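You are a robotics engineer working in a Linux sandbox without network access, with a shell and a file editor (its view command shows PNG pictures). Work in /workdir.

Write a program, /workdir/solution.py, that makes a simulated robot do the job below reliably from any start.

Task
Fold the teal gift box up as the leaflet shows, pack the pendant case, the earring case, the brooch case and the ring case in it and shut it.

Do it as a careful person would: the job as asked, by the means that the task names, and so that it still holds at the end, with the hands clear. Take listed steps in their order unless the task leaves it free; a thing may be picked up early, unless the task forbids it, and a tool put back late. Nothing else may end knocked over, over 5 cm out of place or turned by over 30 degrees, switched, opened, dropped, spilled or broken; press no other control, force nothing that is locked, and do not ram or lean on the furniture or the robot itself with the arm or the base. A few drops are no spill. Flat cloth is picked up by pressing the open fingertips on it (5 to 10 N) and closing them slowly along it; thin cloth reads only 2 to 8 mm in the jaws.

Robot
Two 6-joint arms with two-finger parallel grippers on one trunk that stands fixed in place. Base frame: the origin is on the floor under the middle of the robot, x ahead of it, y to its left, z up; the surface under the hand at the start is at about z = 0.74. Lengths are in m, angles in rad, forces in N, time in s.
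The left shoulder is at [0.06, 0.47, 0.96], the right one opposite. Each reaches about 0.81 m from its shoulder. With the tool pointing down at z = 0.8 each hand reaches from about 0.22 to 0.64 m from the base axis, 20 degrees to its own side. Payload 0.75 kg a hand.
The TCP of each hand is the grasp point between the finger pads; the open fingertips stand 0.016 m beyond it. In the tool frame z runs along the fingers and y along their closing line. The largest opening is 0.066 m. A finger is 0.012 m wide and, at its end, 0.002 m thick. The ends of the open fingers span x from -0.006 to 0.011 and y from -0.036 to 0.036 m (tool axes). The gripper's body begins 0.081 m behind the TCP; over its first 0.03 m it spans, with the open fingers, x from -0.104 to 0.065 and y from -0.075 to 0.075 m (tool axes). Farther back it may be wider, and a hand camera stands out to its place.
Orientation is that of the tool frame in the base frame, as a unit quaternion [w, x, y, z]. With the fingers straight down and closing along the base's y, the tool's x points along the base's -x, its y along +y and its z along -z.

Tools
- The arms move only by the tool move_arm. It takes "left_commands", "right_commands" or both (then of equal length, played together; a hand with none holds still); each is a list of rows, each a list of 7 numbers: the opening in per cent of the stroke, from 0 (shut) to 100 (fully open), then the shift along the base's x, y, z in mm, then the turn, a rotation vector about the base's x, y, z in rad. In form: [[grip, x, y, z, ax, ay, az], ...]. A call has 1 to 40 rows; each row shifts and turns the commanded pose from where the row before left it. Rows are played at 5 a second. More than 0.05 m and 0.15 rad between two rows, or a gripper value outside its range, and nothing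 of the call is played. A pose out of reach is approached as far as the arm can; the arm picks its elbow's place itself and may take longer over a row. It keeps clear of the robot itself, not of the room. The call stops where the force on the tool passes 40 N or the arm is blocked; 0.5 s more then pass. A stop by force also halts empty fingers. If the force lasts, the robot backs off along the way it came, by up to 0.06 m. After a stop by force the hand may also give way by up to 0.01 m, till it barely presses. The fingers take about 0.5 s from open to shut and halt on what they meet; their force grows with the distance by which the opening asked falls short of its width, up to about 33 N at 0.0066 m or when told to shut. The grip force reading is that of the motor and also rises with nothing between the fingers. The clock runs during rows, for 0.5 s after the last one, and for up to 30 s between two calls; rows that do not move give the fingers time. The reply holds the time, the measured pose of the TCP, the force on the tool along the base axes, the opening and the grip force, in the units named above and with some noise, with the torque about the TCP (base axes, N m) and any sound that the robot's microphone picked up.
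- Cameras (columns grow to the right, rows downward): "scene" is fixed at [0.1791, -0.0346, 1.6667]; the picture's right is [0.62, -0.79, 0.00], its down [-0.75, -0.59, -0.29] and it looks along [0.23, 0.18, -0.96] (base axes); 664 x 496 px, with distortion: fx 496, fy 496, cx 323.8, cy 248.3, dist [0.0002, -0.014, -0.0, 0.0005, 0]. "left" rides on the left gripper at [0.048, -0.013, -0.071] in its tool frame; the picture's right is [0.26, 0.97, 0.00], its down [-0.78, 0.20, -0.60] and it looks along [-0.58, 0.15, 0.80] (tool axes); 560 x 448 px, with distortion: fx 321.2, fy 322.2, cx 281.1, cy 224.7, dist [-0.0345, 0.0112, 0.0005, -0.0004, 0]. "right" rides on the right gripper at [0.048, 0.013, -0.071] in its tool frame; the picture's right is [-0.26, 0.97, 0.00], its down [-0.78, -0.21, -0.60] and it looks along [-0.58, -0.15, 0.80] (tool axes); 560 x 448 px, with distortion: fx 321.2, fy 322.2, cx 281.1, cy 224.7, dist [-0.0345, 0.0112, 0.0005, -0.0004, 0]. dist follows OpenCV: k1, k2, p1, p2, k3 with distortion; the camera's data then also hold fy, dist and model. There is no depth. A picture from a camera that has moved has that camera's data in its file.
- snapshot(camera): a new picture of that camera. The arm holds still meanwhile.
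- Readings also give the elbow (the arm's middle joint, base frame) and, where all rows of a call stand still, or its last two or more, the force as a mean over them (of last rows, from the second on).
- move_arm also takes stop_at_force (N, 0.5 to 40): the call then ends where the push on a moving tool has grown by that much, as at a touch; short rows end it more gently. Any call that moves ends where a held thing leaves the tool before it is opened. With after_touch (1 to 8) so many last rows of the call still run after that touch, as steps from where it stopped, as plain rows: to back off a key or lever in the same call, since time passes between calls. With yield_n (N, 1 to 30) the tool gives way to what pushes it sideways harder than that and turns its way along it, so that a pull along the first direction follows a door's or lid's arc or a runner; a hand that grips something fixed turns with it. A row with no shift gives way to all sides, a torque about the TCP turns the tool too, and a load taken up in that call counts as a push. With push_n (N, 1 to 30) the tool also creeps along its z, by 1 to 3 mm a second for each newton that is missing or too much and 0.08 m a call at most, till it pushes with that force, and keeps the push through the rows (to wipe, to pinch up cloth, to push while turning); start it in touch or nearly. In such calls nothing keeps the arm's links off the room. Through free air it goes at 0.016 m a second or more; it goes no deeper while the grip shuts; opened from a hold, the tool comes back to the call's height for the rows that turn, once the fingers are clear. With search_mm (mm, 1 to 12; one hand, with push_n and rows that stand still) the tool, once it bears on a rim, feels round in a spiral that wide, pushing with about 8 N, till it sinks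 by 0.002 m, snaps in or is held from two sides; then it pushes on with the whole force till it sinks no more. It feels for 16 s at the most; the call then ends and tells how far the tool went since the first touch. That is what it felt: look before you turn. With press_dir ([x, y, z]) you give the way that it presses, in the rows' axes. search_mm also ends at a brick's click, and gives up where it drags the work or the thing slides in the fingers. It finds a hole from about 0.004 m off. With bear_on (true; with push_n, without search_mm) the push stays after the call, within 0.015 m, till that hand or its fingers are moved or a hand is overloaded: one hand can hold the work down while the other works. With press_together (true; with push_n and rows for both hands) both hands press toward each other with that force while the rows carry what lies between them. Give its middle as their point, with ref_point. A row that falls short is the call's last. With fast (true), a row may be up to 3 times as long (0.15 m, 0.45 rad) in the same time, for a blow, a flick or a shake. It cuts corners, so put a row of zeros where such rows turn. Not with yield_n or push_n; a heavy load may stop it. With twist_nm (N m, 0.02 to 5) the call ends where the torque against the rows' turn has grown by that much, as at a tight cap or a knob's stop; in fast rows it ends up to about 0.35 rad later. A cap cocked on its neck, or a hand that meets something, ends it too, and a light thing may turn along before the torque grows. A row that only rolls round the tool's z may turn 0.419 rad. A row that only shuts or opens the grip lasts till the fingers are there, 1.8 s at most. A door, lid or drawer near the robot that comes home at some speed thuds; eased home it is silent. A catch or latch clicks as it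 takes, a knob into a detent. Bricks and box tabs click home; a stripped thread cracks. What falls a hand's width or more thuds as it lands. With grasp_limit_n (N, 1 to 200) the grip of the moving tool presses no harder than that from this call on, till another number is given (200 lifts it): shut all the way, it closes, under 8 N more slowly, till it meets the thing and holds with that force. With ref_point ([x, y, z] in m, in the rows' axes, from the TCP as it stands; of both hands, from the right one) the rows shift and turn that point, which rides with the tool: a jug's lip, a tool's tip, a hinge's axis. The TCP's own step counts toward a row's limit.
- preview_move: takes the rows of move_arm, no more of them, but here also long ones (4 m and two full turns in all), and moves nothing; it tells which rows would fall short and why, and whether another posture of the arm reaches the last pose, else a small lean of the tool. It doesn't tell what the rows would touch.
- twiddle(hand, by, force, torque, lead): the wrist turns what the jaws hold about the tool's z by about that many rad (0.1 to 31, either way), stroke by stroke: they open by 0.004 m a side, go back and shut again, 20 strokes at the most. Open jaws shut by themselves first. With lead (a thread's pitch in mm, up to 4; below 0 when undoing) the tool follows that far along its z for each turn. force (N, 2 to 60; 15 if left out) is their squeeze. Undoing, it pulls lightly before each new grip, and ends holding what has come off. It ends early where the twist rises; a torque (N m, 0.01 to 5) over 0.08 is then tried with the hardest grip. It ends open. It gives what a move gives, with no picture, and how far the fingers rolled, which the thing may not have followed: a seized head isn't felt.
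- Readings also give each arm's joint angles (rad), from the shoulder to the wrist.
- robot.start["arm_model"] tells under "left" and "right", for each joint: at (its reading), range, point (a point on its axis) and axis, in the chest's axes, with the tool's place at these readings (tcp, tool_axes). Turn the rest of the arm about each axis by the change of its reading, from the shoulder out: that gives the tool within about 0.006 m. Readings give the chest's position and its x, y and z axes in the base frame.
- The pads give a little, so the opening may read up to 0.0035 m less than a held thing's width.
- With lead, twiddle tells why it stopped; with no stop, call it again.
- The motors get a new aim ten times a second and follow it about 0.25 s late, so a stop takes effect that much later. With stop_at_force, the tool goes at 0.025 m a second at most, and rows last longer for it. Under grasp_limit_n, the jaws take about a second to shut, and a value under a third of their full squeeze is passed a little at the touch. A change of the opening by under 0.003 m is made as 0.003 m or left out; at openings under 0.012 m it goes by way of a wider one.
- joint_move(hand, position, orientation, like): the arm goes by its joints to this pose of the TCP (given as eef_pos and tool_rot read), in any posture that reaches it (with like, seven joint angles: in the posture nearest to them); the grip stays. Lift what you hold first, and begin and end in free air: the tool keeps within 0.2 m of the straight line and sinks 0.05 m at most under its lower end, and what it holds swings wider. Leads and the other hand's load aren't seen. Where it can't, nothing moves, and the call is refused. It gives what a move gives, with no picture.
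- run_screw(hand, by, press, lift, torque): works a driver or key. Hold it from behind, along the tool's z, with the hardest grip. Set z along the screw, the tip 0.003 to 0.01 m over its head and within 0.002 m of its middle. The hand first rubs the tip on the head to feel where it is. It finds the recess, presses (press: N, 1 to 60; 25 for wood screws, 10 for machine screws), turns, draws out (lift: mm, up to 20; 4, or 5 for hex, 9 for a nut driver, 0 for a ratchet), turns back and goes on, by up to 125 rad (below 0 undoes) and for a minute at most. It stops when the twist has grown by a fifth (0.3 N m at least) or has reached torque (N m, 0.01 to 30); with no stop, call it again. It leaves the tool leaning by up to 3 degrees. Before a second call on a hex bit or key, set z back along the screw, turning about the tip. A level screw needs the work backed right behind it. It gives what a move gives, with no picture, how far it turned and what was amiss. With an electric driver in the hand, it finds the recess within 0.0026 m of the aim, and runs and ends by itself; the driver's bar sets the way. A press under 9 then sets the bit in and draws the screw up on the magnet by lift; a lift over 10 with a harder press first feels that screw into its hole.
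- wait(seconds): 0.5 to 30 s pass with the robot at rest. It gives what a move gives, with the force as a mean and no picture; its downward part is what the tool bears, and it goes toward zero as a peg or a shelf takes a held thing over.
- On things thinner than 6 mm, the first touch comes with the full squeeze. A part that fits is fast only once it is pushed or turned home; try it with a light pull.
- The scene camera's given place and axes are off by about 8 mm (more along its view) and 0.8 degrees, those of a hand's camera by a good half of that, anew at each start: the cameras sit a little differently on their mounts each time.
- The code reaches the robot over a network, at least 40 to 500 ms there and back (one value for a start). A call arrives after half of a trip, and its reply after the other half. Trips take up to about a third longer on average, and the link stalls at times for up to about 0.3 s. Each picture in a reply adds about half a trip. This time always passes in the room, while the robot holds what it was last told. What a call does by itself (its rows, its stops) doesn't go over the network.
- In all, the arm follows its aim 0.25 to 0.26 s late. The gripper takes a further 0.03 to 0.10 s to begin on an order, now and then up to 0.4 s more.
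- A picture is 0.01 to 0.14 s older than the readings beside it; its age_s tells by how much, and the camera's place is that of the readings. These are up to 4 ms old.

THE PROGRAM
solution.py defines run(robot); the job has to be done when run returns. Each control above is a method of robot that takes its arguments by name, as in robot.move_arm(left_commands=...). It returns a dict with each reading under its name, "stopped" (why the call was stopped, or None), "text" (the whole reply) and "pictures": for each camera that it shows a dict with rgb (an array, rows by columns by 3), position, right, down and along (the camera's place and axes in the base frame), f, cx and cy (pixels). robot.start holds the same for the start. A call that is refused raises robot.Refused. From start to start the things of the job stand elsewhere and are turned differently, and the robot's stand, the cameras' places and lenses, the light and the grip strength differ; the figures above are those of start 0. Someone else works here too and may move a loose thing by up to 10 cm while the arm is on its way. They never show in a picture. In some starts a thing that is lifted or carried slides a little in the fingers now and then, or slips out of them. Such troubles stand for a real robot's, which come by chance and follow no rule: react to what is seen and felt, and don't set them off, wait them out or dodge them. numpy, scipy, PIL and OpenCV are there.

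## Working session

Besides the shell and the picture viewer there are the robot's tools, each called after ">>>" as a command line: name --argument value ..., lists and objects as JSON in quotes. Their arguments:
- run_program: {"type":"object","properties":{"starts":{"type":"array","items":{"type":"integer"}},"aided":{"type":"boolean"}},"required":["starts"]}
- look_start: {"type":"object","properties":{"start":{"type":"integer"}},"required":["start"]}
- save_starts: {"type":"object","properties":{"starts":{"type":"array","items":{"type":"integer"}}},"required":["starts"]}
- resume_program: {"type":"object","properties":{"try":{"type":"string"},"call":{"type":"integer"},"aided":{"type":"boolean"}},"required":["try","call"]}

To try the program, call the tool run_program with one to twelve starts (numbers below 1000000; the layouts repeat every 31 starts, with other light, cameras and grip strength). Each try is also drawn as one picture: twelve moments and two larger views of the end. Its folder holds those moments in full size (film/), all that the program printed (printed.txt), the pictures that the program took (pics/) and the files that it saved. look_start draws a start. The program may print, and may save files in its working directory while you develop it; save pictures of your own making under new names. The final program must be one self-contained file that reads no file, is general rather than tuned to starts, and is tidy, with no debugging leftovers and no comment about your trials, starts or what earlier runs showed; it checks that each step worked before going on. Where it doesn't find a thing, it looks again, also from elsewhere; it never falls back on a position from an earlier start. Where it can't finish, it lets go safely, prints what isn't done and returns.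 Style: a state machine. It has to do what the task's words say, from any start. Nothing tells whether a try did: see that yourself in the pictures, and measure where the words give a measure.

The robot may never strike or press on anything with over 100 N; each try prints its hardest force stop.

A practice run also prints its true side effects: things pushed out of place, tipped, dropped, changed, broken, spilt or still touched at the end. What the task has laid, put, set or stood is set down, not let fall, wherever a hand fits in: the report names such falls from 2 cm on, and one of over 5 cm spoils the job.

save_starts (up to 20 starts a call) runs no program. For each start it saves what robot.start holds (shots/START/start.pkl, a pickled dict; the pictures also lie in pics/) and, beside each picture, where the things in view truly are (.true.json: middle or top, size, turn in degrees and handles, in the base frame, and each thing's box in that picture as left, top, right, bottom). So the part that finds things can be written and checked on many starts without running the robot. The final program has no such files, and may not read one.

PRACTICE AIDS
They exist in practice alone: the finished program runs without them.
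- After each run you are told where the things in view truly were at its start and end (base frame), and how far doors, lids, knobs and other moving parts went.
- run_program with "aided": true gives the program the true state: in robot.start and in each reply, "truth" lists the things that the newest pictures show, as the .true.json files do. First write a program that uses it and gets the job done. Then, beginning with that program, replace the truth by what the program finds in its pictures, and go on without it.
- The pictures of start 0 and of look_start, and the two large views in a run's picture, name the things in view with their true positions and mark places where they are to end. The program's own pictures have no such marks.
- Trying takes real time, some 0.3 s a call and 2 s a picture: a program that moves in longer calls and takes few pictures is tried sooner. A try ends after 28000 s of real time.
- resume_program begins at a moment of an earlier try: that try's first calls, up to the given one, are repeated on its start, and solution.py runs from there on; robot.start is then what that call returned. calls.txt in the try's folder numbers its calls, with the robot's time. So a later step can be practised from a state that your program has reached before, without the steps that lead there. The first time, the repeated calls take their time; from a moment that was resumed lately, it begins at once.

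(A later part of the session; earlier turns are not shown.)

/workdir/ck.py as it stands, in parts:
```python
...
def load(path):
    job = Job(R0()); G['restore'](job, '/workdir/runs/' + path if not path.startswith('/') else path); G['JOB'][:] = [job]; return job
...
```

```bash
cd /workdir; sed -n 503,542p runs/084_start64/log.txt | cut -c1-190; echo; sed -n 488,502p runs/084_start68/log.txt | cut -c1-190; cat src/c_motion.py
```

```text
702   grip 200 l [-115  -30   24] miss [-0.3  0.4  1.8] F [ 3  3 -3] w 30.2 | T 280 136 742 y-100 t0 Rw 20
705  look l ok 73/113 0.99 B 282 134 y-100.5   | T 280 136 742 y-100 t0 Rw 20? 
705 == choose t=1619 cpu=205 wall=05:20:50
705 PLAN 1s fold the right wing up right 0.29 [2.845, 0.015, 0.559, 0.0, 1.0] [([-54, 180, 19], [0.0, 0.0, 3.142])]  
707  look l ok 49/49 0.99 B 284 133 y-100.2   | T 280 136 742 y-100 t0 Rw 20 
710   f [21] l [-52 180   4] miss [-1.8  0.   1.2] F [ 2  2 19] w 0.0 | T 280 136 742 y-100 t0 Rw 20
712  look r ok 42/46 0.98 B 285 133 y-100.6   | T 280 136 742 y-100 t0 Rw 20 
713   f [21] r [110 159  10] miss [ 7.5 -5.  -6.5] F [19 -9 20] w 30.4 | T 280 136 742 y-100 t0 Rw 20
   ! 714 move_arm stopped in row 4 (right hand): the force on the tool passed its limit 
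716   h [163] r [105 160  10] miss [ 0.4  0.1 -0.1] F [-7  5  4] w 29.0 | T 280 136 742 y-100 t0 Rw 20
716 TROUBLE the right hand was stopped: stopped in row 4 (right hand): the force on the tool passed its limit at 40 N (the readings are from after the stop); the commanded pose is now the me
720   grip 200 r [101 160  17] miss [-4.7 -0.4  6.7] F [-3  0  3] w 53.6 | T 280 136 742 y-100 t0 Rw 20
726  look s ok 177/190 0.90 B 283 132 y-100.3   | T 280 136 742 y-100 t0 Rw 20? 
728  look r ok 171/171 0.97 B 283 134 y-100.6 Rw 21 ['Rw 24(16,0)'] | T 280 136 742 y-100 t0 Rw 20 
728 == choose t=1667 cpu=208 wall=05:22:23
728 PLAN 1s fold the right wing up right 0.25 [2.845, 0.015, 0.559, 0.0, -1.0] [([-14, 207, 18], [0.384, 3.665, 0.0])]  
730  look l ok 55/56 1.00 B 284 134 y-100.6   | T 280 136 742 y-100 t0 Rw 20 
733   f [21] l [ -5 213   6] miss [0.7 0.6 1.1] F [-1 -1 15] w 0.0 | T 281 136 742 y-100 t0 Rw 20
735  look r FAIL 11/11 0.99 B 284 134 y-100.6   | T 281 136 742 y-100 t0 Rw 20 
736  look s ok 105/113 0.92 B 284 134 y-100.7   | T 281 136 742 y-100 t0 Rw 20 
   ! 737 move_arm stopped in row 3 (right hand): the force on the tool passed its limit 
738   f [21] r [114 159  10] miss [ 0.3  0.4 -0.1] F [-5  5  7] w 29.0 | T 281 136 742 y-100 t0 Rw 20
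738 TROUBLE the right hand was stopped: stopped in row 3 (right hand): the force on the tool passed its limit at 40 N (the readings are from after the stop); the commanded pose is now the me
742   grip 200 r [109 159  17] miss [-4.3 -0.   6.6] F [-5  1  3] w 53.4 | T 281 136 742 y-100 t0 Rw 20
748  look s ok 183/191 0.93 B 284 131 y-100.4   | T 281 136 742 y-100 t0 Rw 20? 
750  look r ok 171/172 0.97 B 285 133 y-100.6 Rw 21 ['Rw 22(16,0)'] | T 281 136 742 y-100 t0 Rw 20 
750 == choose t=1708 cpu=210 wall=05:23:40
750 PLAN 1s fold the right wing up right 0.21 [2.845, 0.015, 0.559, 0.0, 1.0] [([-16, 211, 19], [0.384, 3.665, 4.712])]  
752  look l ok 48/48 0.99 B 285 132 y-100.6   | T 281 136 742 y-100 t0 Rw 20 
755   f [21] l [ -7 211   4] miss [1.7 0.1 0.2] F [-1  0 14] w 0.0 | T 282 135 742 y-101 t0 Rw 20
757  look r ok 43/47 0.99 B 287 132 y-100.9   | T 282 135 742 y-101 t0 Rw 20 
758   f [21] r [110 158  10] miss [ 7.9 -6.  -6.7] F [20 -8 22] w 31.0 | T 282 135 742 y-101 t0 Rw 20
   ! 759 move_arm stopped in row 4 (right hand): the force on the tool passed its limit 
761   h [163] r [106 159  10] miss [ 0.5  0.  -0.2] F [-6  5  4] w 29.6 | T 282 135 742 y-101 t0 Rw 20
761 TROUBLE the right hand was stopped: stopped in row 4 (right hand): the force on the tool passed its limit at 40 N (the readings are from after the stop); the commanded pose is now the me
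765   grip 200 r [102 159  16] miss [-4.7 -0.5  6.3] F [-5  1  4] w 53.9 | T 282 135 742 y-101 t0 Rw 20
771  look s ok 187/193 0.93 B 285 131 y-100.5   | T 282 135 742 y-101 t0 Rw 20? 
773  look r ok 172/172 0.97 B 285 132 y-100.8 Rw 21 ['Rw 24(16,0)'] | T 282 135 742 y-101 t0 Rw 20 
773 == choose t=1754 cpu=212 wall=05:25:10
773 PLAN 1s fold the right wing up right 0.21 [2.845, 0.015, 0.559, 0.0, -1.0] [([-54, 150, 19], [0.0, 0.0, 3.142])]  

706  look l ok 169/187 0.98 B 289 95 y-90.8 Lw 99 ['Lw 99(7,0)'] | T 297 99 742 y-91 t0 Lw 99 
706 == choose t=1691 cpu=227 wall=05:20:03
706 PLAN 1s fold the right wing up right 0.26 [2.845, 0.015, 0.559, 0.0, 1.0] [([-54, 180, 19], [0.0, 0.0, 3.142])]  
708  look l ok 37/39 0.99 B 290 94 y-90.9   | T 297 99 742 y-91 t0 Rw 22 
711   f [21] l [-52 180   3] miss [-2.1  0.5  0. ] F [ 2  4 18] w 0.0 | T 297 99 742 y-91 t0 Rw 22
713  look r ok 52/57 0.98 B 291 97 y-91.0   | T 297 99 742 y-91 t0 Rw 22 
714   f [22] r [105 163  10] miss [ 3.7 -0.6 -7.6] F [ 14 -10  16] w 30.1 | T 297 99 742 y-91 t0 Rw 22
   ! 715 move_arm stopped in row 17 (right hand): the force on the tool passed its limit
717   h [163] r [ 64 163  10] miss [-0.1 -0.  -0.3] F [-1  3  9] w 33.5 | T 304 110 743 y-91 t1 Rw 47
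717 TROUBLE the right hand was stopped: stopped in row 17 (right hand): the force on the tool passed its limit at 40 N (the readings are from after the stop); the commanded pose is now the m
721   grip 200 r [ 58 162  16] miss [-6.  -0.3  6.1] F [-8  5  9] w 57.7 | T 305 115 742 y-92 t0 Rw 39
728  look s ok 323/349 0.94 B 297 111 y-91.7   | T 305 115 742 y-92 t0 Rw 27? 
730  look r ok 199/199 0.95 B 297 111 y-91.8 Rw 27 ['Rw 30(15,0)'] | T 305 115 742 y-92 t0 Rw 27 
730 == choose t=1742 cpu=230 wall=05:21:46
730 PLAN 1s fold the right wing up right 0.20 [2.845, 0.0, 0.559, 0.262, -1.0] [([-16, 211, 19], [0.384, 3.665, 4.712])]  


# ---------------------------------------------------------------- moving and looking

class Trouble(Exception):
    """Something went wrong that the current step cannot put right."""


class NoWay(Trouble):
    """An arm cannot go where it is wanted; it has not moved."""


def parking(side):
    sign = 1 if side == "left" else -1
    return frame(turn(-sign * 0.3 * EZ) @ DOWN, (0.32, sign * 0.42, TABLE_Z + 0.17))


def tool_pose(point, along, across, at=TIP):
    """The pose that puts the tool's point `at` here, fingers along one direction and closing along another."""
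    z = unit(along)
    y = unit(np.asarray(across, float) - z * (z @ across))
    rot = np.c_[np.cross(y, z), y, z]
    return frame(rot, np.asarray(point, float) - rot @ at)


def lean_and_spin(pose):
    """An orientation as a spin about the vertical from DOWN, and then a lean (a rotation vector)."""
    axis = np.cross(-EZ, pose[:3, 2])
    lean = axis / max(np.linalg.norm(axis), 1e-9) * np.arccos(np.clip(-pose[2, 2], -1, 1))
    spun = turn(-lean) @ pose[:3, :3] @ DOWN
    return lean, np.arctan2(spun[1, 0], spun[0, 0])


NO_PUSH = np.zeros(3)
Key = namedtuple("Key", "pose opening push angles", defaults=(NO_PUSH, None))


class Hand:
    """One arm: its readings, and the lead its command needs to overcome the joints' sag and friction."""

    PLAY = np.array([2.5, 10.0, 7.0, 3.0, 5.0, 4.0]) * 1e-3
    STIFFNESS = np.array([175.0, 320.0, 480.0, 80.0, 200.0, 50.0])

    def __init__(self, side, chain):
        self.side, self.chain = side, chain
        self.q = self.goal = self.command = self.force = self.torque = None
        self.width = self.opening = STROKE
        self.heading, self.push = np.zeros(6), NO_PUSH
        self.trims = np.zeros((2, 6))

    def read(self, reply):
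        w, x, y, z = reply[self.side + "_tool_rot"]
        q = self.chain.joints(frame(Rotation.from_quat([x, y, z, w]).as_matrix(), reply[self.side + "_eef_pos"]))
        rounded = np.delete(reply[self.side + "_joint angles"], 2)
        self.q = q if abs(q - rounded).max() < 0.01 else rounded
        self.width = reply[self.side + "_gripper_width"]
        self.force, self.torque = np.array(reply[self.side + "_ft_force"]), np.array(reply[self.side + "_ft_torque"])

    def lead(self):
        tool, axes, points = self.chain.links(self.goal)
        torques = np.cross(axes, carry(tool, TIP) - points) @ self.push
        weight = self.chain.weight_torques(self.goal)[0]
        sag = np.array([0, -3e-3 - 2.8e-3 * weight, -5.5e-3, 0, 0, 0])
        heading = self.heading.copy()
        heading[1] = min(1, heading[1] + max(0, -self.push[2] / 6))      # bearing down, the shoulder never eases off
        trim = self.trims[0] + (heading + 1) / 2 * (self.trims[1] - self.trims[0])
        friction = self.PLAY + (0, 1.3e-3 * weight, 0, 0, 0, 0)
        return sag + heading * friction + trim + torques / self.STIFFNESS

    def row(self, goal, opening, push=NO_PUSH):
        """The row of move_arm that takes the joints to this goal, the fingertips pushing with this force."""
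        self.heading = np.clip(self.heading + (goal - self.goal) / 0.002, -1, 1)
        self.goal, self.opening, self.push, before = goal, opening, push, self.command
        self.command = self.chain.pose(goal + self.lead())
        return np.r_[np.clip(100 * opening / STROKE, 0, 100), (self.command - before)[:3, 3] / MM,
                     rotvec_of(self.command[:3, :3] @ before[:3, :3].T)]

    def learn(self):
        """After a free move: put the miss of each joint down to its friction, and head for the goal."""
        miss = self.goal - self.q
        for way, trim in zip((-1, 1), self.trims):
            trim += np.where(self.heading * way > 0.9, np.clip(miss, -0.012, 0.012), 0)
        self.trims = np.clip(self.trims, -0.025, 0.025)
        self.heading = np.where(abs(miss) > 0.0008, np.sign(miss), self.heading)


class Rig:
    """Both arms and the cameras. Poses here are true ones, as far as the belief knows the arms' errors."""

    ROW_SHIFT, ROW_TURN = 0.025, 0.095

    def __init__(self, robot):
        self.robot, self.belief, self.room = robot, Belief(), Room()
        self.hands = {side: Hand(side, chain) for side, chain in self.belief.chains.items()}
        self.sounds = ""
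        self.holder = self.hold = None         # the hand that bears on the box, and the key with which it does
        self.lid_pressed = False
        self.tried = defaultdict(list)         # for each task, the arms and postures with which it was tried
        self.read(robot.start)

    def read(self, reply):
        self.sounds += str(reply.get("heard") or "")
        for hand in self.hands.values():
            hand.read(reply)

    def pose(self, side):
        return self.belief.tool(side, self.hands[side].q)

    def aim(self, side):
        return self.belief.tool(side, self.hands[side].goal)

    def solve(self, side, pose):
        return self.hands[side].chain.joints(pose, self.belief[side])

    def anchor(self, side):
        """Make the arm's command known, by sending it to where it is."""
        hand = self.hands[side]
        hand.goal, hand.heading, hand.push = hand.q, np.zeros(6), NO_PUSH
        hand.command = hand.chain.pose(hand.goal + hand.lead())
        x, y, z, w = Rotation.from_matrix(hand.command[:3, :3]).as_quat().tolist()
        try:
            self.read(self.robot.joint_move(hand=side, position=hand.command[:3, 3].tolist(), orientation=[w, x, y, z],
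                                            like=np.insert(hand.q, 2, 0).tolist()))
        except self.robot.Refused:             # it touches something, and a stop has left its command where it is
            hand.command = hand.chain.pose(hand.q)

    def play(self, tracks, **options):
        """Play lists of (joints, opening, push), one entry a row. Returns why it was stopped, if it was."""
        tracks = {side: track for side, track in tracks.items() if track}
        length = max(map(len, tracks.values()), default=0)
        if not length:
            return None
        rows = np.reshape([[self.hands[side].row(*track[min(i, len(track) - 1)]) for side, track in tracks.items()]
                           for i in range(length)], (length, len(tracks), 7))
        shifts, turns = (np.linalg.norm(part, axis=2).max(axis=1) for part in (rows[..., 1:4], rows[..., 4:]))
        parts = np.maximum(shifts // 48, turns // 0.145).astype(int) + 1
        rows[..., 1:] /= parts[:, None, None]
        rows = np.repeat(rows, parts, axis=0)
        for first in range(0, len(rows), 40):
            reply = self.robot.move_arm(**{side + "_commands": rows[first:first + 40, i].tolist()
                                           for i, side in enumerate(tracks)}, **options)
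            self.read(reply)
            if reply["stopped"] or "out of reach" in reply["text"]:
                for side in SIDES:
                    if side in tracks or f"({side} hand)" in str(reply["stopped"]):
                        self.anchor(side)
                left = re.search(r"row (\d+) \((\w+) hand\): the held thing left", reply["stopped"] or "")
                if left and left[2] in tracks and tracks[left[2]][-1][1] > 0:        # open fingers only brushed it
                    done = np.searchsorted(np.cumsum(parts), first + int(left[1]), side="right")
                    return self.play({side: track[min(done, len(track) - 1):] for side, track in tracks.items()}, **options)
                return reply["stopped"] or "out of reach"
        return None

    def track(self, side, waypoints, speed=0.12, start=None):
        """Rows along straight lines through poses or keys."""
        hand, step, rows = self.hands[side], min(0.2 * speed, self.ROW_SHIFT), []
        last = start or Key(self.aim(side), hand.opening, hand.push)
        for waypoint in waypoints:
            key = waypoint if isinstance(waypoint, Key) else Key(waypoint, last.opening)
            distance, angle = gap(last.pose, key.pose)
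            count = int(np.ceil(max(distance / step, angle / min(8 * step, self.ROW_TURN), key.opening != last.opening,
                                    np.linalg.norm(key.push - last.push) / 3) - 1e-3))
            for share in np.arange(1, count + 1) / max(count, 1):
                q = self.solve(side, between(last.pose, key.pose, share))
                if not hand.chain.allows(q, 0.0):
                    raise NoWay(f"the {side} hand cannot reach {key.pose[:3, 3].round(3)}")
                rows.append((q, last.opening + share * (key.opening - last.opening),
                             last.push + share * (key.push - last.push)))
            last = key
        return rows

    def move_both(self, waypoints, speed):
        """Take each hand through its waypoints, so that they start and arrive together."""
        tracks = {side: self.track(side, points, speed) for side, points in waypoints.items()}
        length = max(1, *map(len, tracks.values()))
        for side, track in tracks.items():
            hand = self.hands[side]
            rows = np.array([np.r_[row] for row in [(hand.goal, hand.opening, hand.push)] + track])
            at = np.linspace(0, len(track), length + 1)[1:]
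            rows = np.array([np.interp(at, np.arange(len(rows)), column) for column in rows.T]).T
            tracks[side] = [(row[:6], row[6], row[7:]) for row in rows]
        return self.play(tracks)

    def move(self, side, *waypoints, speed=0.12, **options):
        return self.play({side: self.track(side, waypoints, speed)}, **options)

    def glide(self, side, start, end):
        """Joints along a straight line between two poses, the hand spinning the way that its wrist allows."""
        (lean_a, spin_a), (lean_b, spin_b) = lean_and_spin(start), lean_and_spin(end)
        for spin in sorted(wrap(spin_b - spin_a) + np.array([0, -2, 2]) * np.pi, key=abs):
            angle = np.hypot(spin, np.linalg.norm(lean_b - lean_a))
            count = int(max(gap(start, end)[0] / self.ROW_SHIFT, angle / self.ROW_TURN)) + 1
            path = [self.solve(side, frame(turn(lean_a + share * (lean_b - lean_a)) @ turn((spin_a + share * spin) * EZ)
                                           @ DOWN, start[:3, 3] + share * (end - start)[:3, 3]))
                    for share in np.linspace(0, 1, count + 1)]
            if self.hands[side].chain.allows(np.array(path[1:])) and abs(np.diff(path, axis=0)).max() < 0.6:
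                return path[1:]
        return None

    def swivel(self, side, start, end):
        """Joints from one pose to another, each turning evenly and the shoulder lifting the hand where it would sink."""
        first, last = self.solve(side, start), self.solve(side, end)
        floor = min(hand_corners(pose, STROKE)[:, 2].min() for pose in (start, end)) - 0.01
        shares = np.linspace(0, 1, int(np.nan_to_num(abs(last - first).sum()) / 0.12) + 3)[1:, None]
        for lift in (0, 0.15, 0.3, 0.5):
            path = first + shares * (last - first) - lift * np.sin(np.pi * shares) * np.eye(6)[1]
            corners = np.array([hand_corners(self.belief.tool(side, q), STROKE) for q in np.nan_to_num(path)])
            if self.hands[side].chain.allows(path) and corners[..., 2].min() > floor and self.room.hand_fits(corners).all():
                return list(path)
        return None

    def within_reach(self, side, pose):
        """The pose, drawn toward the shoulder if the arm would be stretched for it."""
        chain = self.hands[side].chain
        out = pose[:3, 3] - chain.HAND * pose[:3, 2] - chain.shoulder
        share = np.sqrt(max(chain.REACH ** 2 - out[2] ** 2, 0.01)) / np.hypot(*out[:2])
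        return shifted(pose, min(share - 1, 0) * out * (1, 1, 0))

    def back_off(self, side, distance, opening=None):
        """Take any push off the fingers and draw them back along their own line."""
        pose, opening = self.aim(side), self.hands[side].opening if opening is None else opening
        self.move(side, Key(pose, opening), self.within_reach(side, shifted(pose, -distance * pose[:3, 2])))

    def rise(self, side):
        """Raise an arm at the shoulder and draw its elbow in, which it can do from any posture."""
        hand = self.hands[side]
        easy = np.clip(hand.goal, Chain.EASY + 0.05, Chain.HIGH - 0.05) - (0, 0.18, 0, 0, 0, 0)
        easy[1] -= (easy[2] - hand.goal[2]) / 2
        self.play({side: [(q, hand.opening) for q in np.linspace(hand.goal, easy, 9)[1:]]})

    def crossing(self, side, start, end, margin):
        """Two poses over these, so high that the hand passes over all that lies between them."""
        way = np.linspace(start[:3, 3], end[:3, 3], 20)
        card = carry(self.belief.box(), card_points(self.belief.angles()))
        top = max(card[cdist(card[:, :2], way[:, :2]).min(axis=1) < 0.1, 2].max(initial=0),
                  TABLE_Z + max(0.042, self.room.at(self.room.heights, way).max()))
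        droop = max(pose[2, 3] - hand_corners(pose, STROKE)[:, 2].min() for pose in (start, end))
        return [self.within_reach(side, shifted(pose, max(0, top + droop + margin - pose[2, 3]) * EZ))
                for pose in (start, end)]

    def balls(self, side, q, opening):
        """A hand and its forearm as balls."""
        elbow, wrist = self.hands[side].chain.links(q)[2][2:4]
        return np.r_[hand_balls(self.belief.tool(side, q), opening), np.c_[np.linspace(wrist, elbow, 6)[1:], [0.04] * 5]]

    def route(self, side, pose, opening=None, margin=0.025):
        """Rows that rise, cross over, keeping away from the other hand, and come down to a pose."""
        hand, other = self.hands[side], self.hands[OTHER[side]]
        opening = hand.opening if opening is None else opening
        start, end = self.crossing(side, self.aim(side), pose, margin)
        middle, balls = between(start, end, 0.5), self.balls(other.side, other.goal, other.opening)
        away = unit((hand_balls(middle, 0).mean(axis=0) - balls[:-5].mean(axis=0))[:3] * (1, 1, 0)) + 0.4 * EZ
        ways = [[]] + [[self.within_reach(side, shifted(p, out * away)) for p in (start, end)] for out in (0.05, 0.1)]
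        found = []
        for stops, leg in [*product(ways, [self.glide]), *product(ways + [[parking(side)]], [self.swivel])]:
            legs = [leg(side, a, b) for a, b in zip([start] + stops, stops + [end])]
            if None not in legs:
                path = sum(legs, [])
                found.append((min(balls_apart(self.balls(side, q, opening), balls) for q in path), path))
                if found[-1][0] > 0.005:
                    break
        if not found:
            raise NoWay(f"the {side} hand finds no way to {pose[:3, 3].round(3)}")
        return (self.track(side, [start]) + [(q, opening) for q in max(found, key=lambda way: way[0])[1]]
                + self.track(side, [pose], start=Key(end, opening)))

    def travel(self, side, pose, opening=None, **way):
        stopped = self.play({side: self.route(side, pose, opening, **way)})
        if stopped:
            raise Trouble(f"the {side} arm was stopped on its way: {stopped}")

    def settle(self, side, tolerance=0.7 * MM, tries=3):
        """In free air: correct what friction has left between the tool and its aim."""
        hand = self.hands[side]
        for _ in range(tries):
            if gap(self.pose(side), self.aim(side))[0] < tolerance or np.linalg.norm(hand.force) > 12:
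                break
            hand.learn()
            self.play({side: [(hand.goal, hand.opening)]})

    def bear(self, side, force):
        """Of a hand that pushes down: change its push until the force reads as much."""
        hand = self.hands[side]
        for _ in range(2):
            lack = np.clip(force - hand.force[2], -8, 8)
            if not -5 < lack < 3:
                self.move(side, Key(self.aim(side), hand.opening, hand.push - lack * EZ))

    def grip(self, side, opening, **options):
        """Move the fingers alone. Returns the width they come to."""
        hand = self.hands[side]
        self.play({side: [(hand.goal, opening, hand.push)]}, **options)
        return hand.width

    def wait(self, seconds):
        self.read(self.robot.wait(seconds=seconds))

    def picture(self, camera, reply=None):
        reply = reply or self.robot.snapshot(camera=camera)
        return Picture(camera, reply["pictures"][camera], {side: hand.q for side, hand in self.hands.items()},
                       {side: hand.width for side, hand in self.hands.items()})
```

```bash
cd /workdir; cat > t73.py <<'E'
import pickle,glob,sys,numpy as np
np.set_printoptions(precision=0,suppress=True,linewidth=200)
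for r in sys.argv[1:]:
    fs=sorted(glob.glob('runs/%s/ck_*.pkl'%r),key=lambda f:int(f.split('_')[-1][:-4])); last=None
    for f in fs:
        c=pickle.load(open(f,'rb')); t=np.array([c['hands'][s]['trims'] for s in ('left','right')])*1000
        if last is None or abs(t-last).max()>6 or f==fs[-1]: print(r,c['n'],'L',t[0,0],t[0,1],'R',t[1,0],t[1,1]); last=t
E
python t73.py 084_start64 084_start68 084_start75 084_start76 084_start62
```

```text
084_start64 29 L [0. 0. 0. 0. 0. 0.] [0. 0. 0. 0. 0. 0.] R [0. 0. 0. 0. 0. 0.] [0. 0. 0. 0. 0. 0.]
084_start64 49 L [ 2.  2.  3.  1.  4. -2.] [-2.  2. -7. -3. -3. -4.] R [0. 0. 0. 0. 0. 0.] [0. 0. 0. 0. 0. 0.]
084_start64 96 L [ 3.  4.  1.  1. -2.  2.] [ 2.  0. -7. -4.  2.  1.] R [0. 0. 0. 0. 0. 0.] [0. 0. 0. 0. 0. 0.]
084_start64 225 L [  2.   7. -15.  -0.  11.   2.] [ 1.  9. -6.  2.  7. -1.] R [0. 0. 0. 0. 0. 0.] [0. 0. 0. 0. 0. 0.]
084_start64 244 L [  2.   7. -15.  -0.  11.   2.] [ 1.  9. -6.  2.  7. -1.] R [-3.  0.  2.  0.  2. -5.] [ -3.  -0.   0.   3.   0. -11.]
084_start64 329 L [  2.   7. -15.  -0.  11.   2.] [ 1.  9. -6.  2.  7. -1.] R [-3. -1.  1.  1.  5. -5.] [-6.  1. -6. -1.  0. -0.]
084_start64 396 L [  2.   7. -15.  -0.  11.   2.] [ 1.  9. -6.  2.  7. -1.] R [-3. -7. 14.  1.  5. -3.] [ -1.  -2. -11.  -3. -12.   2.]
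084_start64 459 L [  2.   7. -15.  -0.  11.   2.] [ 1.  9. -6.  2.  7. -1.] R [ 3. -7. 25.  3.  0.  9.] [ 5. 25. 13. -2. -5. 25.]
084_start64 510 L [ 2.  4. -3.  1.  8.  1.] [ 1.  6. -6. -1.  7. -4.] R [ 3. -7. 25.  3.  0.  9.] [ 5. 25. 13. -2. -5. 25.]
084_start64 621 L [ 5.  2.  2. -3.  2.  5.] [ 3. -2. -3. -5.  5.  7.] R [ 3. -7. 25.  3.  0.  9.] [ 5. 25. 13. -2. -5. 25.]
084_start64 642 L [ 4.  2. -6.  0.  6. 10.] [ 0.  3. -8. -6. 11.  4.] R [ 3. -7. 25.  3.  0.  9.] [ 5. 25. 13. -2. -5. 25.]
084_start64 661 L [ 4.  6. -4.  0.  6.  2.] [  0.   1. -11.  -4.   4.   4.] R [ 3. -7. 25.  3.  0.  9.] [ 5. 25. 13. -2. -5. 25.]
084_start64 694 L [-0.  3. -2.  0.  9.  8.] [ 0. -1. -8. -1.  4.  4.] R [ 3. -7. 25.  3.  0.  9.] [ 5. 25. 13. -2. -5. 25.]
084_start64 817 L [-0.  3. -2.  0.  9.  8.] [ 0. -1. -8. -1.  4.  4.] R [ 3. -7. 25.  3.  0.  9.] [ 5. 25. 13. -2. -5. 25.]
084_start68 27 L [0. 0. 0. 0. 0. 0.] [0. 0. 0. 0. 0. 0.] R [0. 0. 0. 0. 0. 0.] [0. 0. 0. 0. 0. 0.]
084_start68 46 L [ 0. -3. -1.  2. 11.  7.] [ 4. -4. -4. -3.  6.  2.] R [0. 0. 0. 0. 0. 0.] [0. 0. 0. 0. 0. 0.]
084_start68 63 L [ 0. -3. -1.  2.  4. -5.] [-1. -2.  5.  8.  6.  2.] R [0. 0. 0. 0. 0. 0.] [0. 0. 0. 0. 0. 0.]
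084_start68 83 L [ 0. -4.  4.  3.  4.  2.] [-1. -6.  1. -2.  6. -4.] R [0. 0. 0. 0. 0. 0.] [0. 0. 0. 0. 0. 0.]
084_start68 102 L [ 0. -4.  4.  3.  4.  2.] [-1. -6.  1. -2.  6. -4.] R [ 0. -0. -1.  0.  2.  1.] [  1.  -3.   1.  -2. -11.  -0.]
084_start68 127 L [ 0. -4.  4.  3.  4.  2.] [-1. -6.  1. -2.  6. -4.] R [ 2. -7.  8.  1. -9.  6.] [ -1.  -8.  19.  -2. -11.   0.]
084_start68 229 L [ 0. -2.  0. -6. 11.  4.] [-3. -6.  1. -7. 14.  2.] R [ 2. -7.  8.  1. -9.  6.] [ -1.  -8.  19.  -2. -11.   0.]
084_start68 256 L [ 0. -2.  0. -6. 11.  4.] [-3. -6.  1. -7. 14.  2.] R [-3. -2. 12.  7. -7. -1.] [ -1.  -8.   7.  -2.  -7. -12.]
084_start68 354 L [ 0. -2.  0. -6. 11.  4.] [-3. -6.  1. -7. 14.  2.] R [ -0.  -1.  -1.  -9.   5. -11.] [-7.  2.  7.  5. -4. -6.]
084_start68 421 L [ 0. -2.  0. -6. 11.  4.] [-3. -6.  1. -7. 14.  2.] R [ -0.   0.  -1.   0.   2. -11.] [ 1. -1. -1.  0. -4. -4.]
084_start68 455 L [ 0. -2.  0. -6. 11.  4.] [-3. -6.  1. -7. 14.  2.] R [ -0.   0.  11. -25. -25. -11.] [13. 25. 23.  0. -4. 20.]
084_start68 537 L [ 5. 10.  5.  1.  6.  9.] [-2. -2.  4. -8. 12. -7.] R [ -0.   0.  11. -25. -25. -11.] [13. 25. 23.  0. -4. 20.]
084_start68 570 L [-0.  8.  7.  1. -1. -4.] [-2. -1. -2.  1. 12. -7.] R [ -0.   0.  11. -25. -25. -11.] [13. 25. 23.  0. -4. 20.]
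084_start68 591 L [-0.  8.  7.  1. -8. -1.] [-2. -1.  9.  2. 12. -7.] R [ -0.   0.  11. -25. -25. -11.] [13. 25. 23.  0. -4. 20.]
084_start68 610 L [-0.  5.  9.  8.  2.  4.] [ -8.  -3.   9.  -7.   0. -15.] R [ -0.   0.  11. -25. -25. -11.] [13. 25. 23.  0. -4. 20.]
084_start68 630 L [ 1. 10.  7.  8.  8.  1.] [ -5.  -5.  -3.  -2.  12. -15.] R [ -0.   0.  11. -25. -25. -11.] [13. 25. 23.  0. -4. 20.]
084_start68 656 L [ 1.  9.  9. -3.  1.  1.] [ 1. -5. -3. -3. 12. -2.] R [ -0.   0.  11. -25. -25. -11.] [13. 25. 23.  0. -4. 20.]
084_start68 675 L [ 2.  9. -2. -3.  4.  6.] [  1.  -2. -10.  -4.   1.   0.] R [ -0.   0.  11. -25. -25. -11.] [13. 25. 23.  0. -4. 20.]
084_start68 822 L [ 0.  9. -6. -3.  8.  8.] [ -2.  -0. -10.  -8.   1.   0.] R [ -0.   0.  11. -25. -25. -11.] [13. 25. 23.  0. -4. 20.]
084_start75 27 L [0. 0. 0. 0. 0. 0.] [0. 0. 0. 0. 0. 0.] R [0. 0. 0. 0. 0. 0.] [0. 0. 0. 0. 0. 0.]
084_start75 64 L [ 2. -5.  0. -5. -3. -4.] [-1. -3.  8.  7. -0.  1.] R [0. 0. 0. 0. 0. 0.] [0. 0. 0. 0. 0. 0.]
084_start75 82 L [ 1. -2.  4.  0. -2.  3.] [ 1. -0.  3.  2. -8.  2.] R [0. 0. 0. 0. 0. 0.] [0. 0. 0. 0. 0. 0.]
084_start75 127 L [ 1. -2.  4.  0. -2.  3.] [ 1. -0.  3.  2. -8.  2.] R [-2.  2. -8.  1.  2.  6.] [3. 7. 0. 0. 1. 3.]
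084_start75 153 L [ 1. -2.  4.  0. -2.  3.] [ 1. -0.  3.  2. -8.  2.] R [-1. -9.  0.  1. -1. -4.] [ -2.   1.   6.   0. -10.   3.]
084_start75 254 L [ 1. -2.  4.  0. -2.  3.] [ 1. -0.  3.  2. -8.  2.] R [-4. -9.  4.  3.  4. -3.] [-2. -4.  6.  4. -2. -8.]
084_start75 336 L [ 1. -2.  4.  0. -2.  3.] [ 1. -0.  3.  2. -8.  2.] R [ 1. -3.  3.  2.  3.  1.] [-1. -0. -2.  2. -1.  4.]
084_start75 391 L [ 1. -8. 17.  3. -5.  0.] [  1.  -6.   6.  -2. -14.   2.] R [ 1. -3.  3.  2.  3.  1.] [-1. -0. -2.  2. -1.  4.]
084_start75 411 L [ 1. -8.  8.  3. -1.  0.] [ 2. -4.  6. -2. -5. -0.] R [ 1. -3.  3.  2.  3.  1.] [-1. -0. -2.  2. -1.  4.]
084_start75 459 L [ 1. -3.  6.  3. -1.  0.] [ 2. -1.  6.  2. -5. -0.] R [ 1. -3.  2. -5. -3.  1.] [ 2. -0. -2.  2. -1.  7.]
084_start75 490 L [ 1. -3.  6.  3. -1.  0.] [ 2. -1.  6.  2. -5. -0.] R [-4. -3. -0. -5.  8. -9.] [-3. -0.  1. 10. -2.  7.]
084_start75 528 L [ 1. -3.  6.  3. -1.  0.] [ 2. -1.  6.  2. -5. -0.] R [-2. -1.  3. -8. -4. -3.] [-3. -1.  3.  4. -2.  9.]
084_start75 585 L [-1. -6.  7. -2. -7. -0.] [-1. -4.  2. -1. -1.  1.] R [-5. -6.  7.  8.  4.  2.] [-2. -6.  5.  0.  6. -4.]
084_start75 606 L [-1. -6.  7. -2. -7. -0.] [-1. -4.  2. -1. -1.  1.] R [ -2. -12.   6.  -1.  -0.   8.] [-2. -4.  4. -6. -2. -1.]
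084_start75 640 L [-1. -6.  7. -2. -7. -0.] [-1. -4.  2. -1. -1.  1.] R [-2. -5.  6. -1. -4.  8.] [-0. -3.  4. -0. -8.  2.]
084_start75 684 L [-1. -6.  7. -2. -7. -0.] [-1. -4.  2. -1. -1.  1.] R [ -3.  -3.   7.   7.  -0. -12.] [ 0. -1.  4. 13.  3. -2.]
084_start76 27 L [0. 0. 0. 0. 0. 0.] [0. 0. 0. 0. 0. 0.] R [0. 0. 0. 0. 0. 0.] [0. 0. 0. 0. 0. 0.]
084_start76 65 L [-4. -1.  2.  7.  5.  7.] [-2. -1.  5. -7. -3. -9.] R [0. 0. 0. 0. 0. 0.] [0. 0. 0. 0. 0. 0.]
084_start76 95 L [-1. -4.  3.  2.  6.  7.] [-3. -3. -1. -2. -3. -2.] R [0. 0. 0. 0. 0. 0.] [0. 0. 0. 0. 0. 0.]
084_start76 114 L [-1. -4.  3.  2.  6.  7.] [-3. -3. -1. -2. -3. -2.] R [ 2. -0.  4. -2.  0. 11.] [ 1. -2. -0. -2. -5. -4.]
084_start76 137 L [-1. -4.  3.  2.  6.  7.] [-3. -3. -1. -2. -3. -2.] R [-0. -0. -8. -2.  7. -1.] [ 1.  7. -0. -2. -5. -4.]
084_start76 161 L [-1. -4.  3.  2.  6.  7.] [-3. -3. -1. -2. -3. -2.] R [-1. -0. -3.  1. -3.  0.] [ 1.  1. -0. -2. -5. -4.]
084_start76 252 L [-1. -4.  3. -2.  2.  7.] [-1. -1. -2. -2. -3. -2.] R [-1. -2. -5.  2. -1.  0.] [ 7.  0. -7. -8. -1. 11.]
084_start76 360 L [-1. -1. -7. -0.  7.  1.] [-1.  4. -9.  0.  1. -4.] R [-1. -2. -5.  2. -1.  0.] [ 7.  0. -7. -8. -1. 11.]
084_start76 382 L [-1.  6. -5.  5.  7. -3.] [ -3.   3. -11.  -3.   1.  -5.] R [-1. -2. -5.  2. -1.  0.] [ 7.  0. -7. -8. -1. 11.]
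084_start76 413 L [-1.  4. -5.  2.  3.  4.] [-1.  2. -6. -4.  1. -3.] R [-1. -2. -5.  2. -1.  0.] [ 7.  0. -7. -8. -1. 11.]
084_start76 445 L [-1.  4. -5.  2.  3.  4.] [-1.  2. -6. -4.  1. -3.] R [-1. -2. -5. 10.  6. -6.] [ -3.   2. -11.   6.   1.  -1.]
084_start76 465 L [-1.  4. -5.  2.  3.  4.] [-1.  2. -6. -4.  1. -3.] R [-1. -2. -9.  4.  6.  5.] [ -1.   3. -11.   6.   3.  -6.]
084_start76 505 L [-1.  3. -6.  4.  8.  2.] [-3.  1. -6.  1.  3. -3.] R [-3. -1. -0. -0.  5.  4.] [-3. -0.  2. -3.  3.  4.]
084_start76 526 L [-1.  3. -6.  4.  8.  2.] [-3.  1. -6.  1.  3. -3.] R [-4. -8. -1.  3. -8. -0.] [-3.  1.  7. -0.  3. -0.]
084_start76 560 L [-1.  3. -6.  4.  8.  2.] [-3.  1. -6.  1.  3. -3.] R [-1. -4.  4.  3. -0. -2.] [-1.  1.  2.  3. -1.  3.]
084_start76 582 L [-1.  3. -6.  4.  8.  2.] [-3.  1. -6.  1.  3. -3.] R [-4. -9. 11.  8. -9.  1.] [ -5. -10.  11.  -1.  -9.  -6.]
084_start76 662 L [-1.  3. -6.  4.  8.  2.] [-3.  1. -6.  1.  3. -3.] R [-6. -3.  9. 15.  8. -2.] [ -7.   0.   9.  -3.   7. -15.]
084_start62 27 L [0. 0. 0. 0. 0. 0.] [0. 0. 0. 0. 0. 0.] R [0. 0. 0. 0. 0. 0.] [0. 0. 0. 0. 0. 0.]
084_start62 65 L [ 2. -1.  4.  6.  0.  6.] [ 0. -0.  5. -3. -4.  0.] R [0. 0. 0. 0. 0. 0.] [0. 0. 0. 0. 0. 0.]
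084_start62 83 L [ 2. -1. -2.  2.  6.  6.] [ 0.  1. -4. -3. -1.  0.] R [0. 0. 0. 0. 0. 0.] [0. 0. 0. 0. 0. 0.]
084_start62 111 L [ 2. -1. -2.  2.  6.  6.] [ 0.  1. -4. -3. -1.  0.] R [ 0.  0. -8. -5.  0.  0.] [0. 3. 0. 0. 0. 6.]
084_start62 134 L [ 2. -1. -2.  2.  6.  6.] [ 0.  1. -4. -3. -1.  0.] R [ -3.   0.   4.  -5. -10.  -1.] [ 0. -1.  0.  0.  0.  6.]
084_start62 250 L [  7.  -7.  -2.   2. -24.   8.] [10. -3. 24. -1. -1.  6.] R [ -3.   0.   4.  -5. -10.  -1.] [ 0. -1.  0.  0.  0.  6.]
084_start62 290 L [  7.  -7.  -2.   2. -24.   8.] [10. -3. 24. -1. -1.  6.] R [-1.  0. -3. 18. -3.  7.] [ -2.   2.   0.  -9.  -2. -18.]
084_start62 368 L [ 19.  -7.   8.  14. -24.  15.] [25. 13. 12. 12. 25. -6.] R [-1.  0. -3. 18. -3.  7.] [ -2.   2.   0.  -9.  -2. -18.]
084_start62 391 L [  6.  -4.   8.   8. -19.  12.] [25.  6. 20.  1. 13. -4.] R [-1.  0. -3. 18. -3.  7.] [ -2.   2.   0.  -9.  -2. -18.]
084_start62 425 L [  7. -16.   8.  10. -22.   4.] [25. -6. 25.  4. 13. -4.] R [-1.  0. -3. 18. -3.  7.] [ -2.   2.   0.  -9.  -2. -18.]
084_start62 447 L [  5. -16.   8.   9. -25.   2.] [ 13. -11.  25.   1.  13.  -4.] R [-1.  0. -3. 18. -3.  7.] [ -2.   2.   0.  -9.  -2. -18.]
084_start62 494 L [ 12. -16.  20.   9. -20. -25.] [17.  8. 25. 25.  1. -4.] R [-1.  0. -3. 18. -3.  7.] [ -2.   2.   0.  -9.  -2. -18.]
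084_start62 525 L [ 12. -16.  20.   9. -20. -25.] [17.  8. 25. 25.  1. -4.] R [ 1. -1. -6. 18. -3. -5.] [ -2.   2.  -0.   2.  -2. -18.]
084_start62 565 L [ 12. -16.  20.   9. -20. -25.] [17.  8. 25. 25.  1. -4.] R [-2. -1. -4.  0.  4.  2.] [-2.  2. -0.  2. -2. -8.]
084_start62 595 L [ 14. -12.  20.  11. -25.  -1.] [17. -2. 25.  5.  1. -7.] R [-2. -1. -4.  0.  4.  2.] [-2.  2. -0.  2. -2. -8.]
084_start62 624 L [  2. -12.  -2.   3. -13.   8.] [17.  2. 25. -5. -4. -2.] R [-2. -1. -4.  0.  4.  2.] [-2.  2. -0.  2. -2. -8.]
084_start62 662 L [ 3. -6.  3.  3. -1. 10.] [17.  0. 13. -8. -6. -2.] R [-2. -1. -4.  0.  4.  2.] [-2.  2. -0.  2. -2. -8.]
084_start62 701 L [ 3. -6.  3.  3. -1. 10.] [17.  0. 13. -8. -6. -2.] R [-2.  2. -2. -3.  3.  2.] [-1.  5. -9.  2. -2. -5.]
084_start62 740 L [ 3. -6.  3.  3. -1. 10.] [17.  0. 13. -8. -6. -2.] R [-0.  5. -9.  0.  5.  0.] [  1.   6. -10.   2.  -5.   4.]
084_start62 763 L [  0.  -3. -12.   4.   6.   5.] [17.  3.  3. -7.  4. -7.] R [-0.  5. -9.  0.  5.  0.] [  1.   6. -10.   2.  -5.   4.]
084_start62 786 L [-0.  0. -2.  1.  7. -3.] [17.  2. -4.  3.  4.  0.] R [-0.  5. -9.  0.  5.  0.] [  1.   6. -10.   2.  -5.   4.]
084_start62 814 L [ 1. -3. -5.  1.  6.  2.] [ 1.  1.  3.  3. -5. -1.] R [-0.  5. -9.  0.  5.  0.] [  1.   6. -10.   2.  -5.   4.]
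084_start62 851 L [ 1. -3. -5.  1.  6.  2.] [ 1.  1.  3.  3. -5. -1.] R [  0.   6. -21.   1.  10.  10.] [ 1.  8. -3.  2.  3. -3.]
084_start62 886 L [ 1. -3. -5.  1.  6.  2.] [ 1.  1.  3.  3. -5. -1.] R [ 0.  2. -7.  3.  3. 10.] [ 0.  3. -5.  1.  3. -7.]
```

```bash
cd /workdir; for s in 62 67; do echo == $s; grep -n "case s\|PLAN" runs/084_start$s/log.txt | cut -c1-150 | awk '/PLAN/{print substr($0,1,75), $(NF-3),$(NF-2),$(NF-1),$NF; next} /pend/{print}' | tail -42; done
```

```text
== 62
209:305 PLAN 11s fold the inner wall down right -0.06 [-0.045, 0.559, -0.52 -59, 57], [0.785, -2.094
211:307 PLAN 10s fold the inner wall down right -0.06 [-0.045, 0.559, -0.52 -59, 57], [0.785, -2.094
218:316 PLAN 1s fold the inner wall down right 0.01 [-0.045, 0.559, -0.524, -59, 57], [0.785, -2.094,
256:368 PLAN 0s lift the left wing left 0.09 [-0.015, -0.262, -1.0] []   [-0.015, -0.262, -1.0] []
273:391 PLAN 11s lift the flap left 0.30 [-0.015, 0.0, 1.0] [] 3 [368.5 215 [368.5 215.8 -51. ]
275:393 PLAN 11s lift the flap left 0.30 [-0.015, 0.0, 1.0] [] 3 [368.5 215 [368.5 215.8 -51. ]
282:402 PLAN 2s lift the right wing left 0.23 [0.015, 0.0, 1.0] []   [0.015, 0.0, 1.0] []
299:425 PLAN 3s lift the flap left 0.39 [-0.015, 0.0, 1.0] []   [-0.015, 0.0, 1.0] []
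316:447 PLAN 20s fold the left wing up right 0.08 [2.845, 0.0, 0.559, 0.0,  [463.3 173.2 88. ]
318:449 PLAN 19s fold the left wing up right 0.08 [2.845, 0.0, 0.559, 0.0,  [463.3 173.2 88. ]
325:458 PLAN 1s fold the left wing up right 0.33 [2.845, 0.0, 0.559, 0.0, - 19], [0.0, 0.0, 0.0])]
335:475 PLAN 1s fold the right wing up left 0.25 [2.845, 0.0, 0.559, 0.0, 1 21], [0.75, 3.142, 3.142])]
344:494 PLAN 7s fold the flap up right 0.12 [1.955, -0.015, 0.559, 0.0, -1. 10 [437.7 320.9 146.4]
346:496 PLAN 7s fold the flap up right 0.12 [1.955, -0.015, 0.559, 0.0, -1. 10 [437.7 320.9 146.4]
353:505 PLAN 1s fold the flap up right 0.29 [1.955, -0.015, 0.559, 0.0, -1. 19], [0.0, 0.0, 4.712])]
363:525 PLAN 4s raise the back wall left 0.04 [0.17, 0.0, 0.5, -1.0] [([87, 13 [320.3 190.5 277.3]
365:527 PLAN 3s raise the back wall left 0.04 [0.17, 0.0, 0.5, -1.0] [([87, 13 [320.3 190.5 277.3]
372:536 PLAN 1s raise the back wall left 0.26 [0.17, 0.0, 0.5, -1.0] [([87, [0.0, 0.0, 0.733, -1.0])]
389:567  case s pend 0.00 None ([0.425, -0.058, 0.752], -54.0, 0)
394:569 PLAN 0s pack the pendant case left 0.07 [] []   left 0.07 [] []
405:597  case s pend 0.00 None ([0.415, -0.065, 0.752], -78.0, 0)
410:599 PLAN 0s pack the pendant case left 0.32 [] []   left 0.32 [] []
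421:626  case s pend 0.00 None ([0.404, -0.07, 0.752], -78.0, 0)
426:628 PLAN 1s pack the pendant case left 0.05 [] [] 1 [331.2 206.8 266.8] 1 [331.2 206.8 266.8]
428:630 PLAN 1s pack the pendant case left 0.05 [] [] 1 [331.2 206.8 266.8] 1 [331.2 206.8 266.8]
436:641  case s pend 0.00 None ([0.404, -0.07, 0.752], -78.0, 0)
441:643 PLAN 0s pack the pendant case left 0.10 [] []   left 0.10 [] []
450:664  case s pend 0.22 [386.  -90.9 117. ] ([0.397, -0.081, 0.752], -75.0, 0)
455:666 PLAN 1s pack the pendant case right 0.00 [] [] 4 [313.3 161.7 306.8 4 [313.3 161.7 306.8]
457:668 PLAN 1s pack the pendant case right 0.00 [] [] 4 [313.3 161.7 306.8 4 [313.3 161.7 306.8]
465:679  case s pend 0.08 [ 392.8 -105.3   99. ] ([0.397, -0.081, 0.752], -75.0, 0)
470:681 PLAN 0s pack the pendant case right 0.11 [] []   right 0.11 [] []
486:705 PLAN 4s pack the earring case right 0.02 [] [] 5 [325.4 149.9 355.3 5 [325.4 149.9 355.3]
488:707 PLAN 4s pack the earring case right 0.02 [] [] 5 [325.4 149.9 355.3 5 [325.4 149.9 355.3]
500:720 PLAN 0s pack the earring case right 0.17 [] []   right 0.17 [] []
515:744 PLAN 0s pack the brooch case left 0.05 [] []   left 0.05 [] []
527:767 PLAN 0s pack the brooch case left 0.10 [] []   left 0.10 [] []
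539:790 PLAN 1s pack the brooch case left 0.02 [] []   left 0.02 [] []
554:818 PLAN 4s pack the ring case right -0.02 [] [] 2 [292.3 135.8 345. ] [292.3 135.8 345. ]
556:820 PLAN 4s pack the ring case right -0.02 [] [] 2 [292.3 135.8 345. ] [292.3 135.8 345. ]
566:833 PLAN 0s pack the ring case right 0.05 [] []   right 0.05 [] []
580:851 PLAN 0s shut the lid left 0.20 [0.0, 0.489, 0.524, 1.0] [([-1, -62, [0.0, 0.803, 0.262, 1.0])]
== 67
69: 95 PLAN 6s fold the right side up right 0.21 [2.601, 0.03, 0.559, 0.0,  5 [360.7 167.8 -92.1]
71: 97 PLAN 6s fold the right side up right 0.21 [2.601, 0.03, 0.559, 0.0,  5 [361.2 168. -92.1]
78:106 PLAN 1s fold the right side up right 0.29 [2.601, 0.03, 0.559, 0.0,  19], [0.0, 0.0, 3.142])]
88:126 PLAN 2s fold the right front ear in right 0.16 [2.653, -0.262, -1.0] 19], [0.0, 0.0, 0.0])]
99:145 PLAN 1s fold the left front ear in left 0.07 [2.653, 0.0, -1.0] [([9 [-0.025, 0.175, 0.384, -1.0])]
113:170 PLAN 1s fold the left back ear in left 0.30 [2.653, 0.0, -1.0] [([9 [0.025, 0.175, 0.384, -1.0])]
127:196 PLAN 3s fold the right back ear in left 0.26 [2.653, 0.0, -1.0] [([ 6 [347.4 188. -32.1]
129:198 PLAN 3s fold the right back ear in left 0.26 [2.653, 0.0, -1.0] [([ 6 [362.2 188.1 -32.1]
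136:207 PLAN 1s fold the right back ear in left 0.36 [2.653, 0.0, -1.0] [([ 19], [0.384, 4.712, 1.571])]
147:226 PLAN 0s lift the inner left 0.40 [0.0, 0.0, -1.0] []   [0.0, 0.0, -1.0] []
164:245 PLAN 1s fold the front up right 0.22 [1.396, -0.03, 0.384, 0.0, -1. 19], [0.0, 0.0, 0.0])]
173:264 PLAN 0s crease the inner wall left 0.32 [0.0, 0.0, -1.0] []   [0.0, 0.0, -1.0] []
182:276 PLAN 13s fold the inner wall down right 0.01 [-0.045, 0.559, -0.262 -58, 62], [0.785, -2.
184:278 PLAN 13s fold the inner wall down right 0.01 [-0.045, 0.559, -0.262 -58, 62], [0.785, -2.
192:290 PLAN 1s fold the inner wall down right 0.10 [-0.045, 0.559, -0.262, -59, 62], [0.785, -1.8
229:348 PLAN 0s lift the left wing left 0.13 [-0.015, 0.0, -1.0] []   [-0.015, 0.0, -1.0] []
245:368 PLAN 15s lift the flap left 0.33 [-0.015, 0.0, 1.0] [] 2 [372.6 166 2 [372.6 166.4 -48.1]
247:370 PLAN 14s lift the flap left 0.33 [-0.015, 0.0, 1.0] [] 2 [372.6 166 2 [372.6 166.4 -48.1]
254:379 PLAN 1s lift the right wing left 0.17 [0.015, 0.0, 1.0] []   [0.015, 0.0, 1.0] []
270:398 PLAN 3s lift the flap left 0.39 [0.0, 0.0, 1.0] []   [0.0, 0.0, 1.0] []
286:418 PLAN 22s fold the left wing up left 0.15 [2.845, 0.0, 0.559, 0.0, 1 5 [294.3 183.5 -97.8]
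288:420 PLAN 22s fold the left wing up left 0.15 [2.845, 0.0, 0.559, 0.0, 1 5 [294. 183.6 -97.8]
295:429 PLAN 1s fold the left wing up left 0.24 [2.845, 0.0, 0.559, 0.0, 1. 21], [0.75, 5.76, 3.142])]
304:449 PLAN 17s fold the right wing up right 0.22 [2.845, 0.015, 0.559, 0. [ 311.7 212.5 -117.6]
306:451 PLAN 17s fold the right wing up right 0.22 [2.845, 0.015, 0.559, 0. [ 311.8 212.6 -117.6]
313:460 PLAN 1s fold the right wing up right 0.18 [2.845, 0.015, 0.559, 0.2 19], [0.0, 0.0, 3.142])]
322:479 PLAN 9s fold the flap up right 0.23 [1.955, 0.015, 0.559, 0.0, -1.0 [ 313.5 302. -177.1]
324:481 PLAN 9s fold the flap up right 0.23 [1.955, 0.015, 0.559, 0.0, -1.0 [ 313.5 302.1 -177.1]
331:490 PLAN 1s fold the flap up right 0.37 [1.955, 0.015, 0.559, 0.0, -1.0 19], [0.0, 0.0, 4.712])]
341:509 PLAN 4s raise the back wall left 0.17 [0.17, 0.0, 0.5, -1.0] [([87, 11 [299. 150.4 -67.3]
343:511 PLAN 4s raise the back wall left 0.17 [0.17, 0.0, 0.5, -1.0] [([87, 11 [299.2 150.3 -67.4]
350:520 PLAN 1s raise the back wall left 0.37 [0.17, 0.0, 0.5, -1.0] [([87, [0.0, 0.0, 0.733, -1.0])]
366:548  case s pend 0.00 None ([0.392, -0.11, 0.752], 0.0, 0)
371:550 PLAN 0s pack the pendant case left 0.32 [] []   left 0.32 [] []
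388:576 PLAN 4s pack the earring case right 0.21 [] [] 2 [308.7 119.9 -46.3 2 [308.7 119.9 -46.3]
390:578 PLAN 4s pack the earring case right 0.21 [] [] 2 [308.7 120.  -46.3 2 [308.7 120. -46.3]
402:591 PLAN 0s pack the earring case right 0.27 [] []   right 0.27 [] []
417:615 PLAN 0s pack the brooch case left 0.36 [] []   left 0.36 [] []
431:640 PLAN 0s pack the ring case left 0.32 [] []   left 0.32 [] []
449:666 PLAN 1s shut the lid left 0.25 [0.0, 0.489, 0.262, 1.0] [([-3, -64, 5 [386.3 92.4 3.7]
451:668 PLAN 1s shut the lid left 0.25 [0.0, 0.489, 0.262, 1.0] [([-3, -64, 5 [356.3 92.4 3.7]
458:677 PLAN 0s shut the lid left 0.34 [0.0, 0.489, 0.262, 1.0] [([-3, -64, [0.0, 0.803, 0.0, 1.0])]
```

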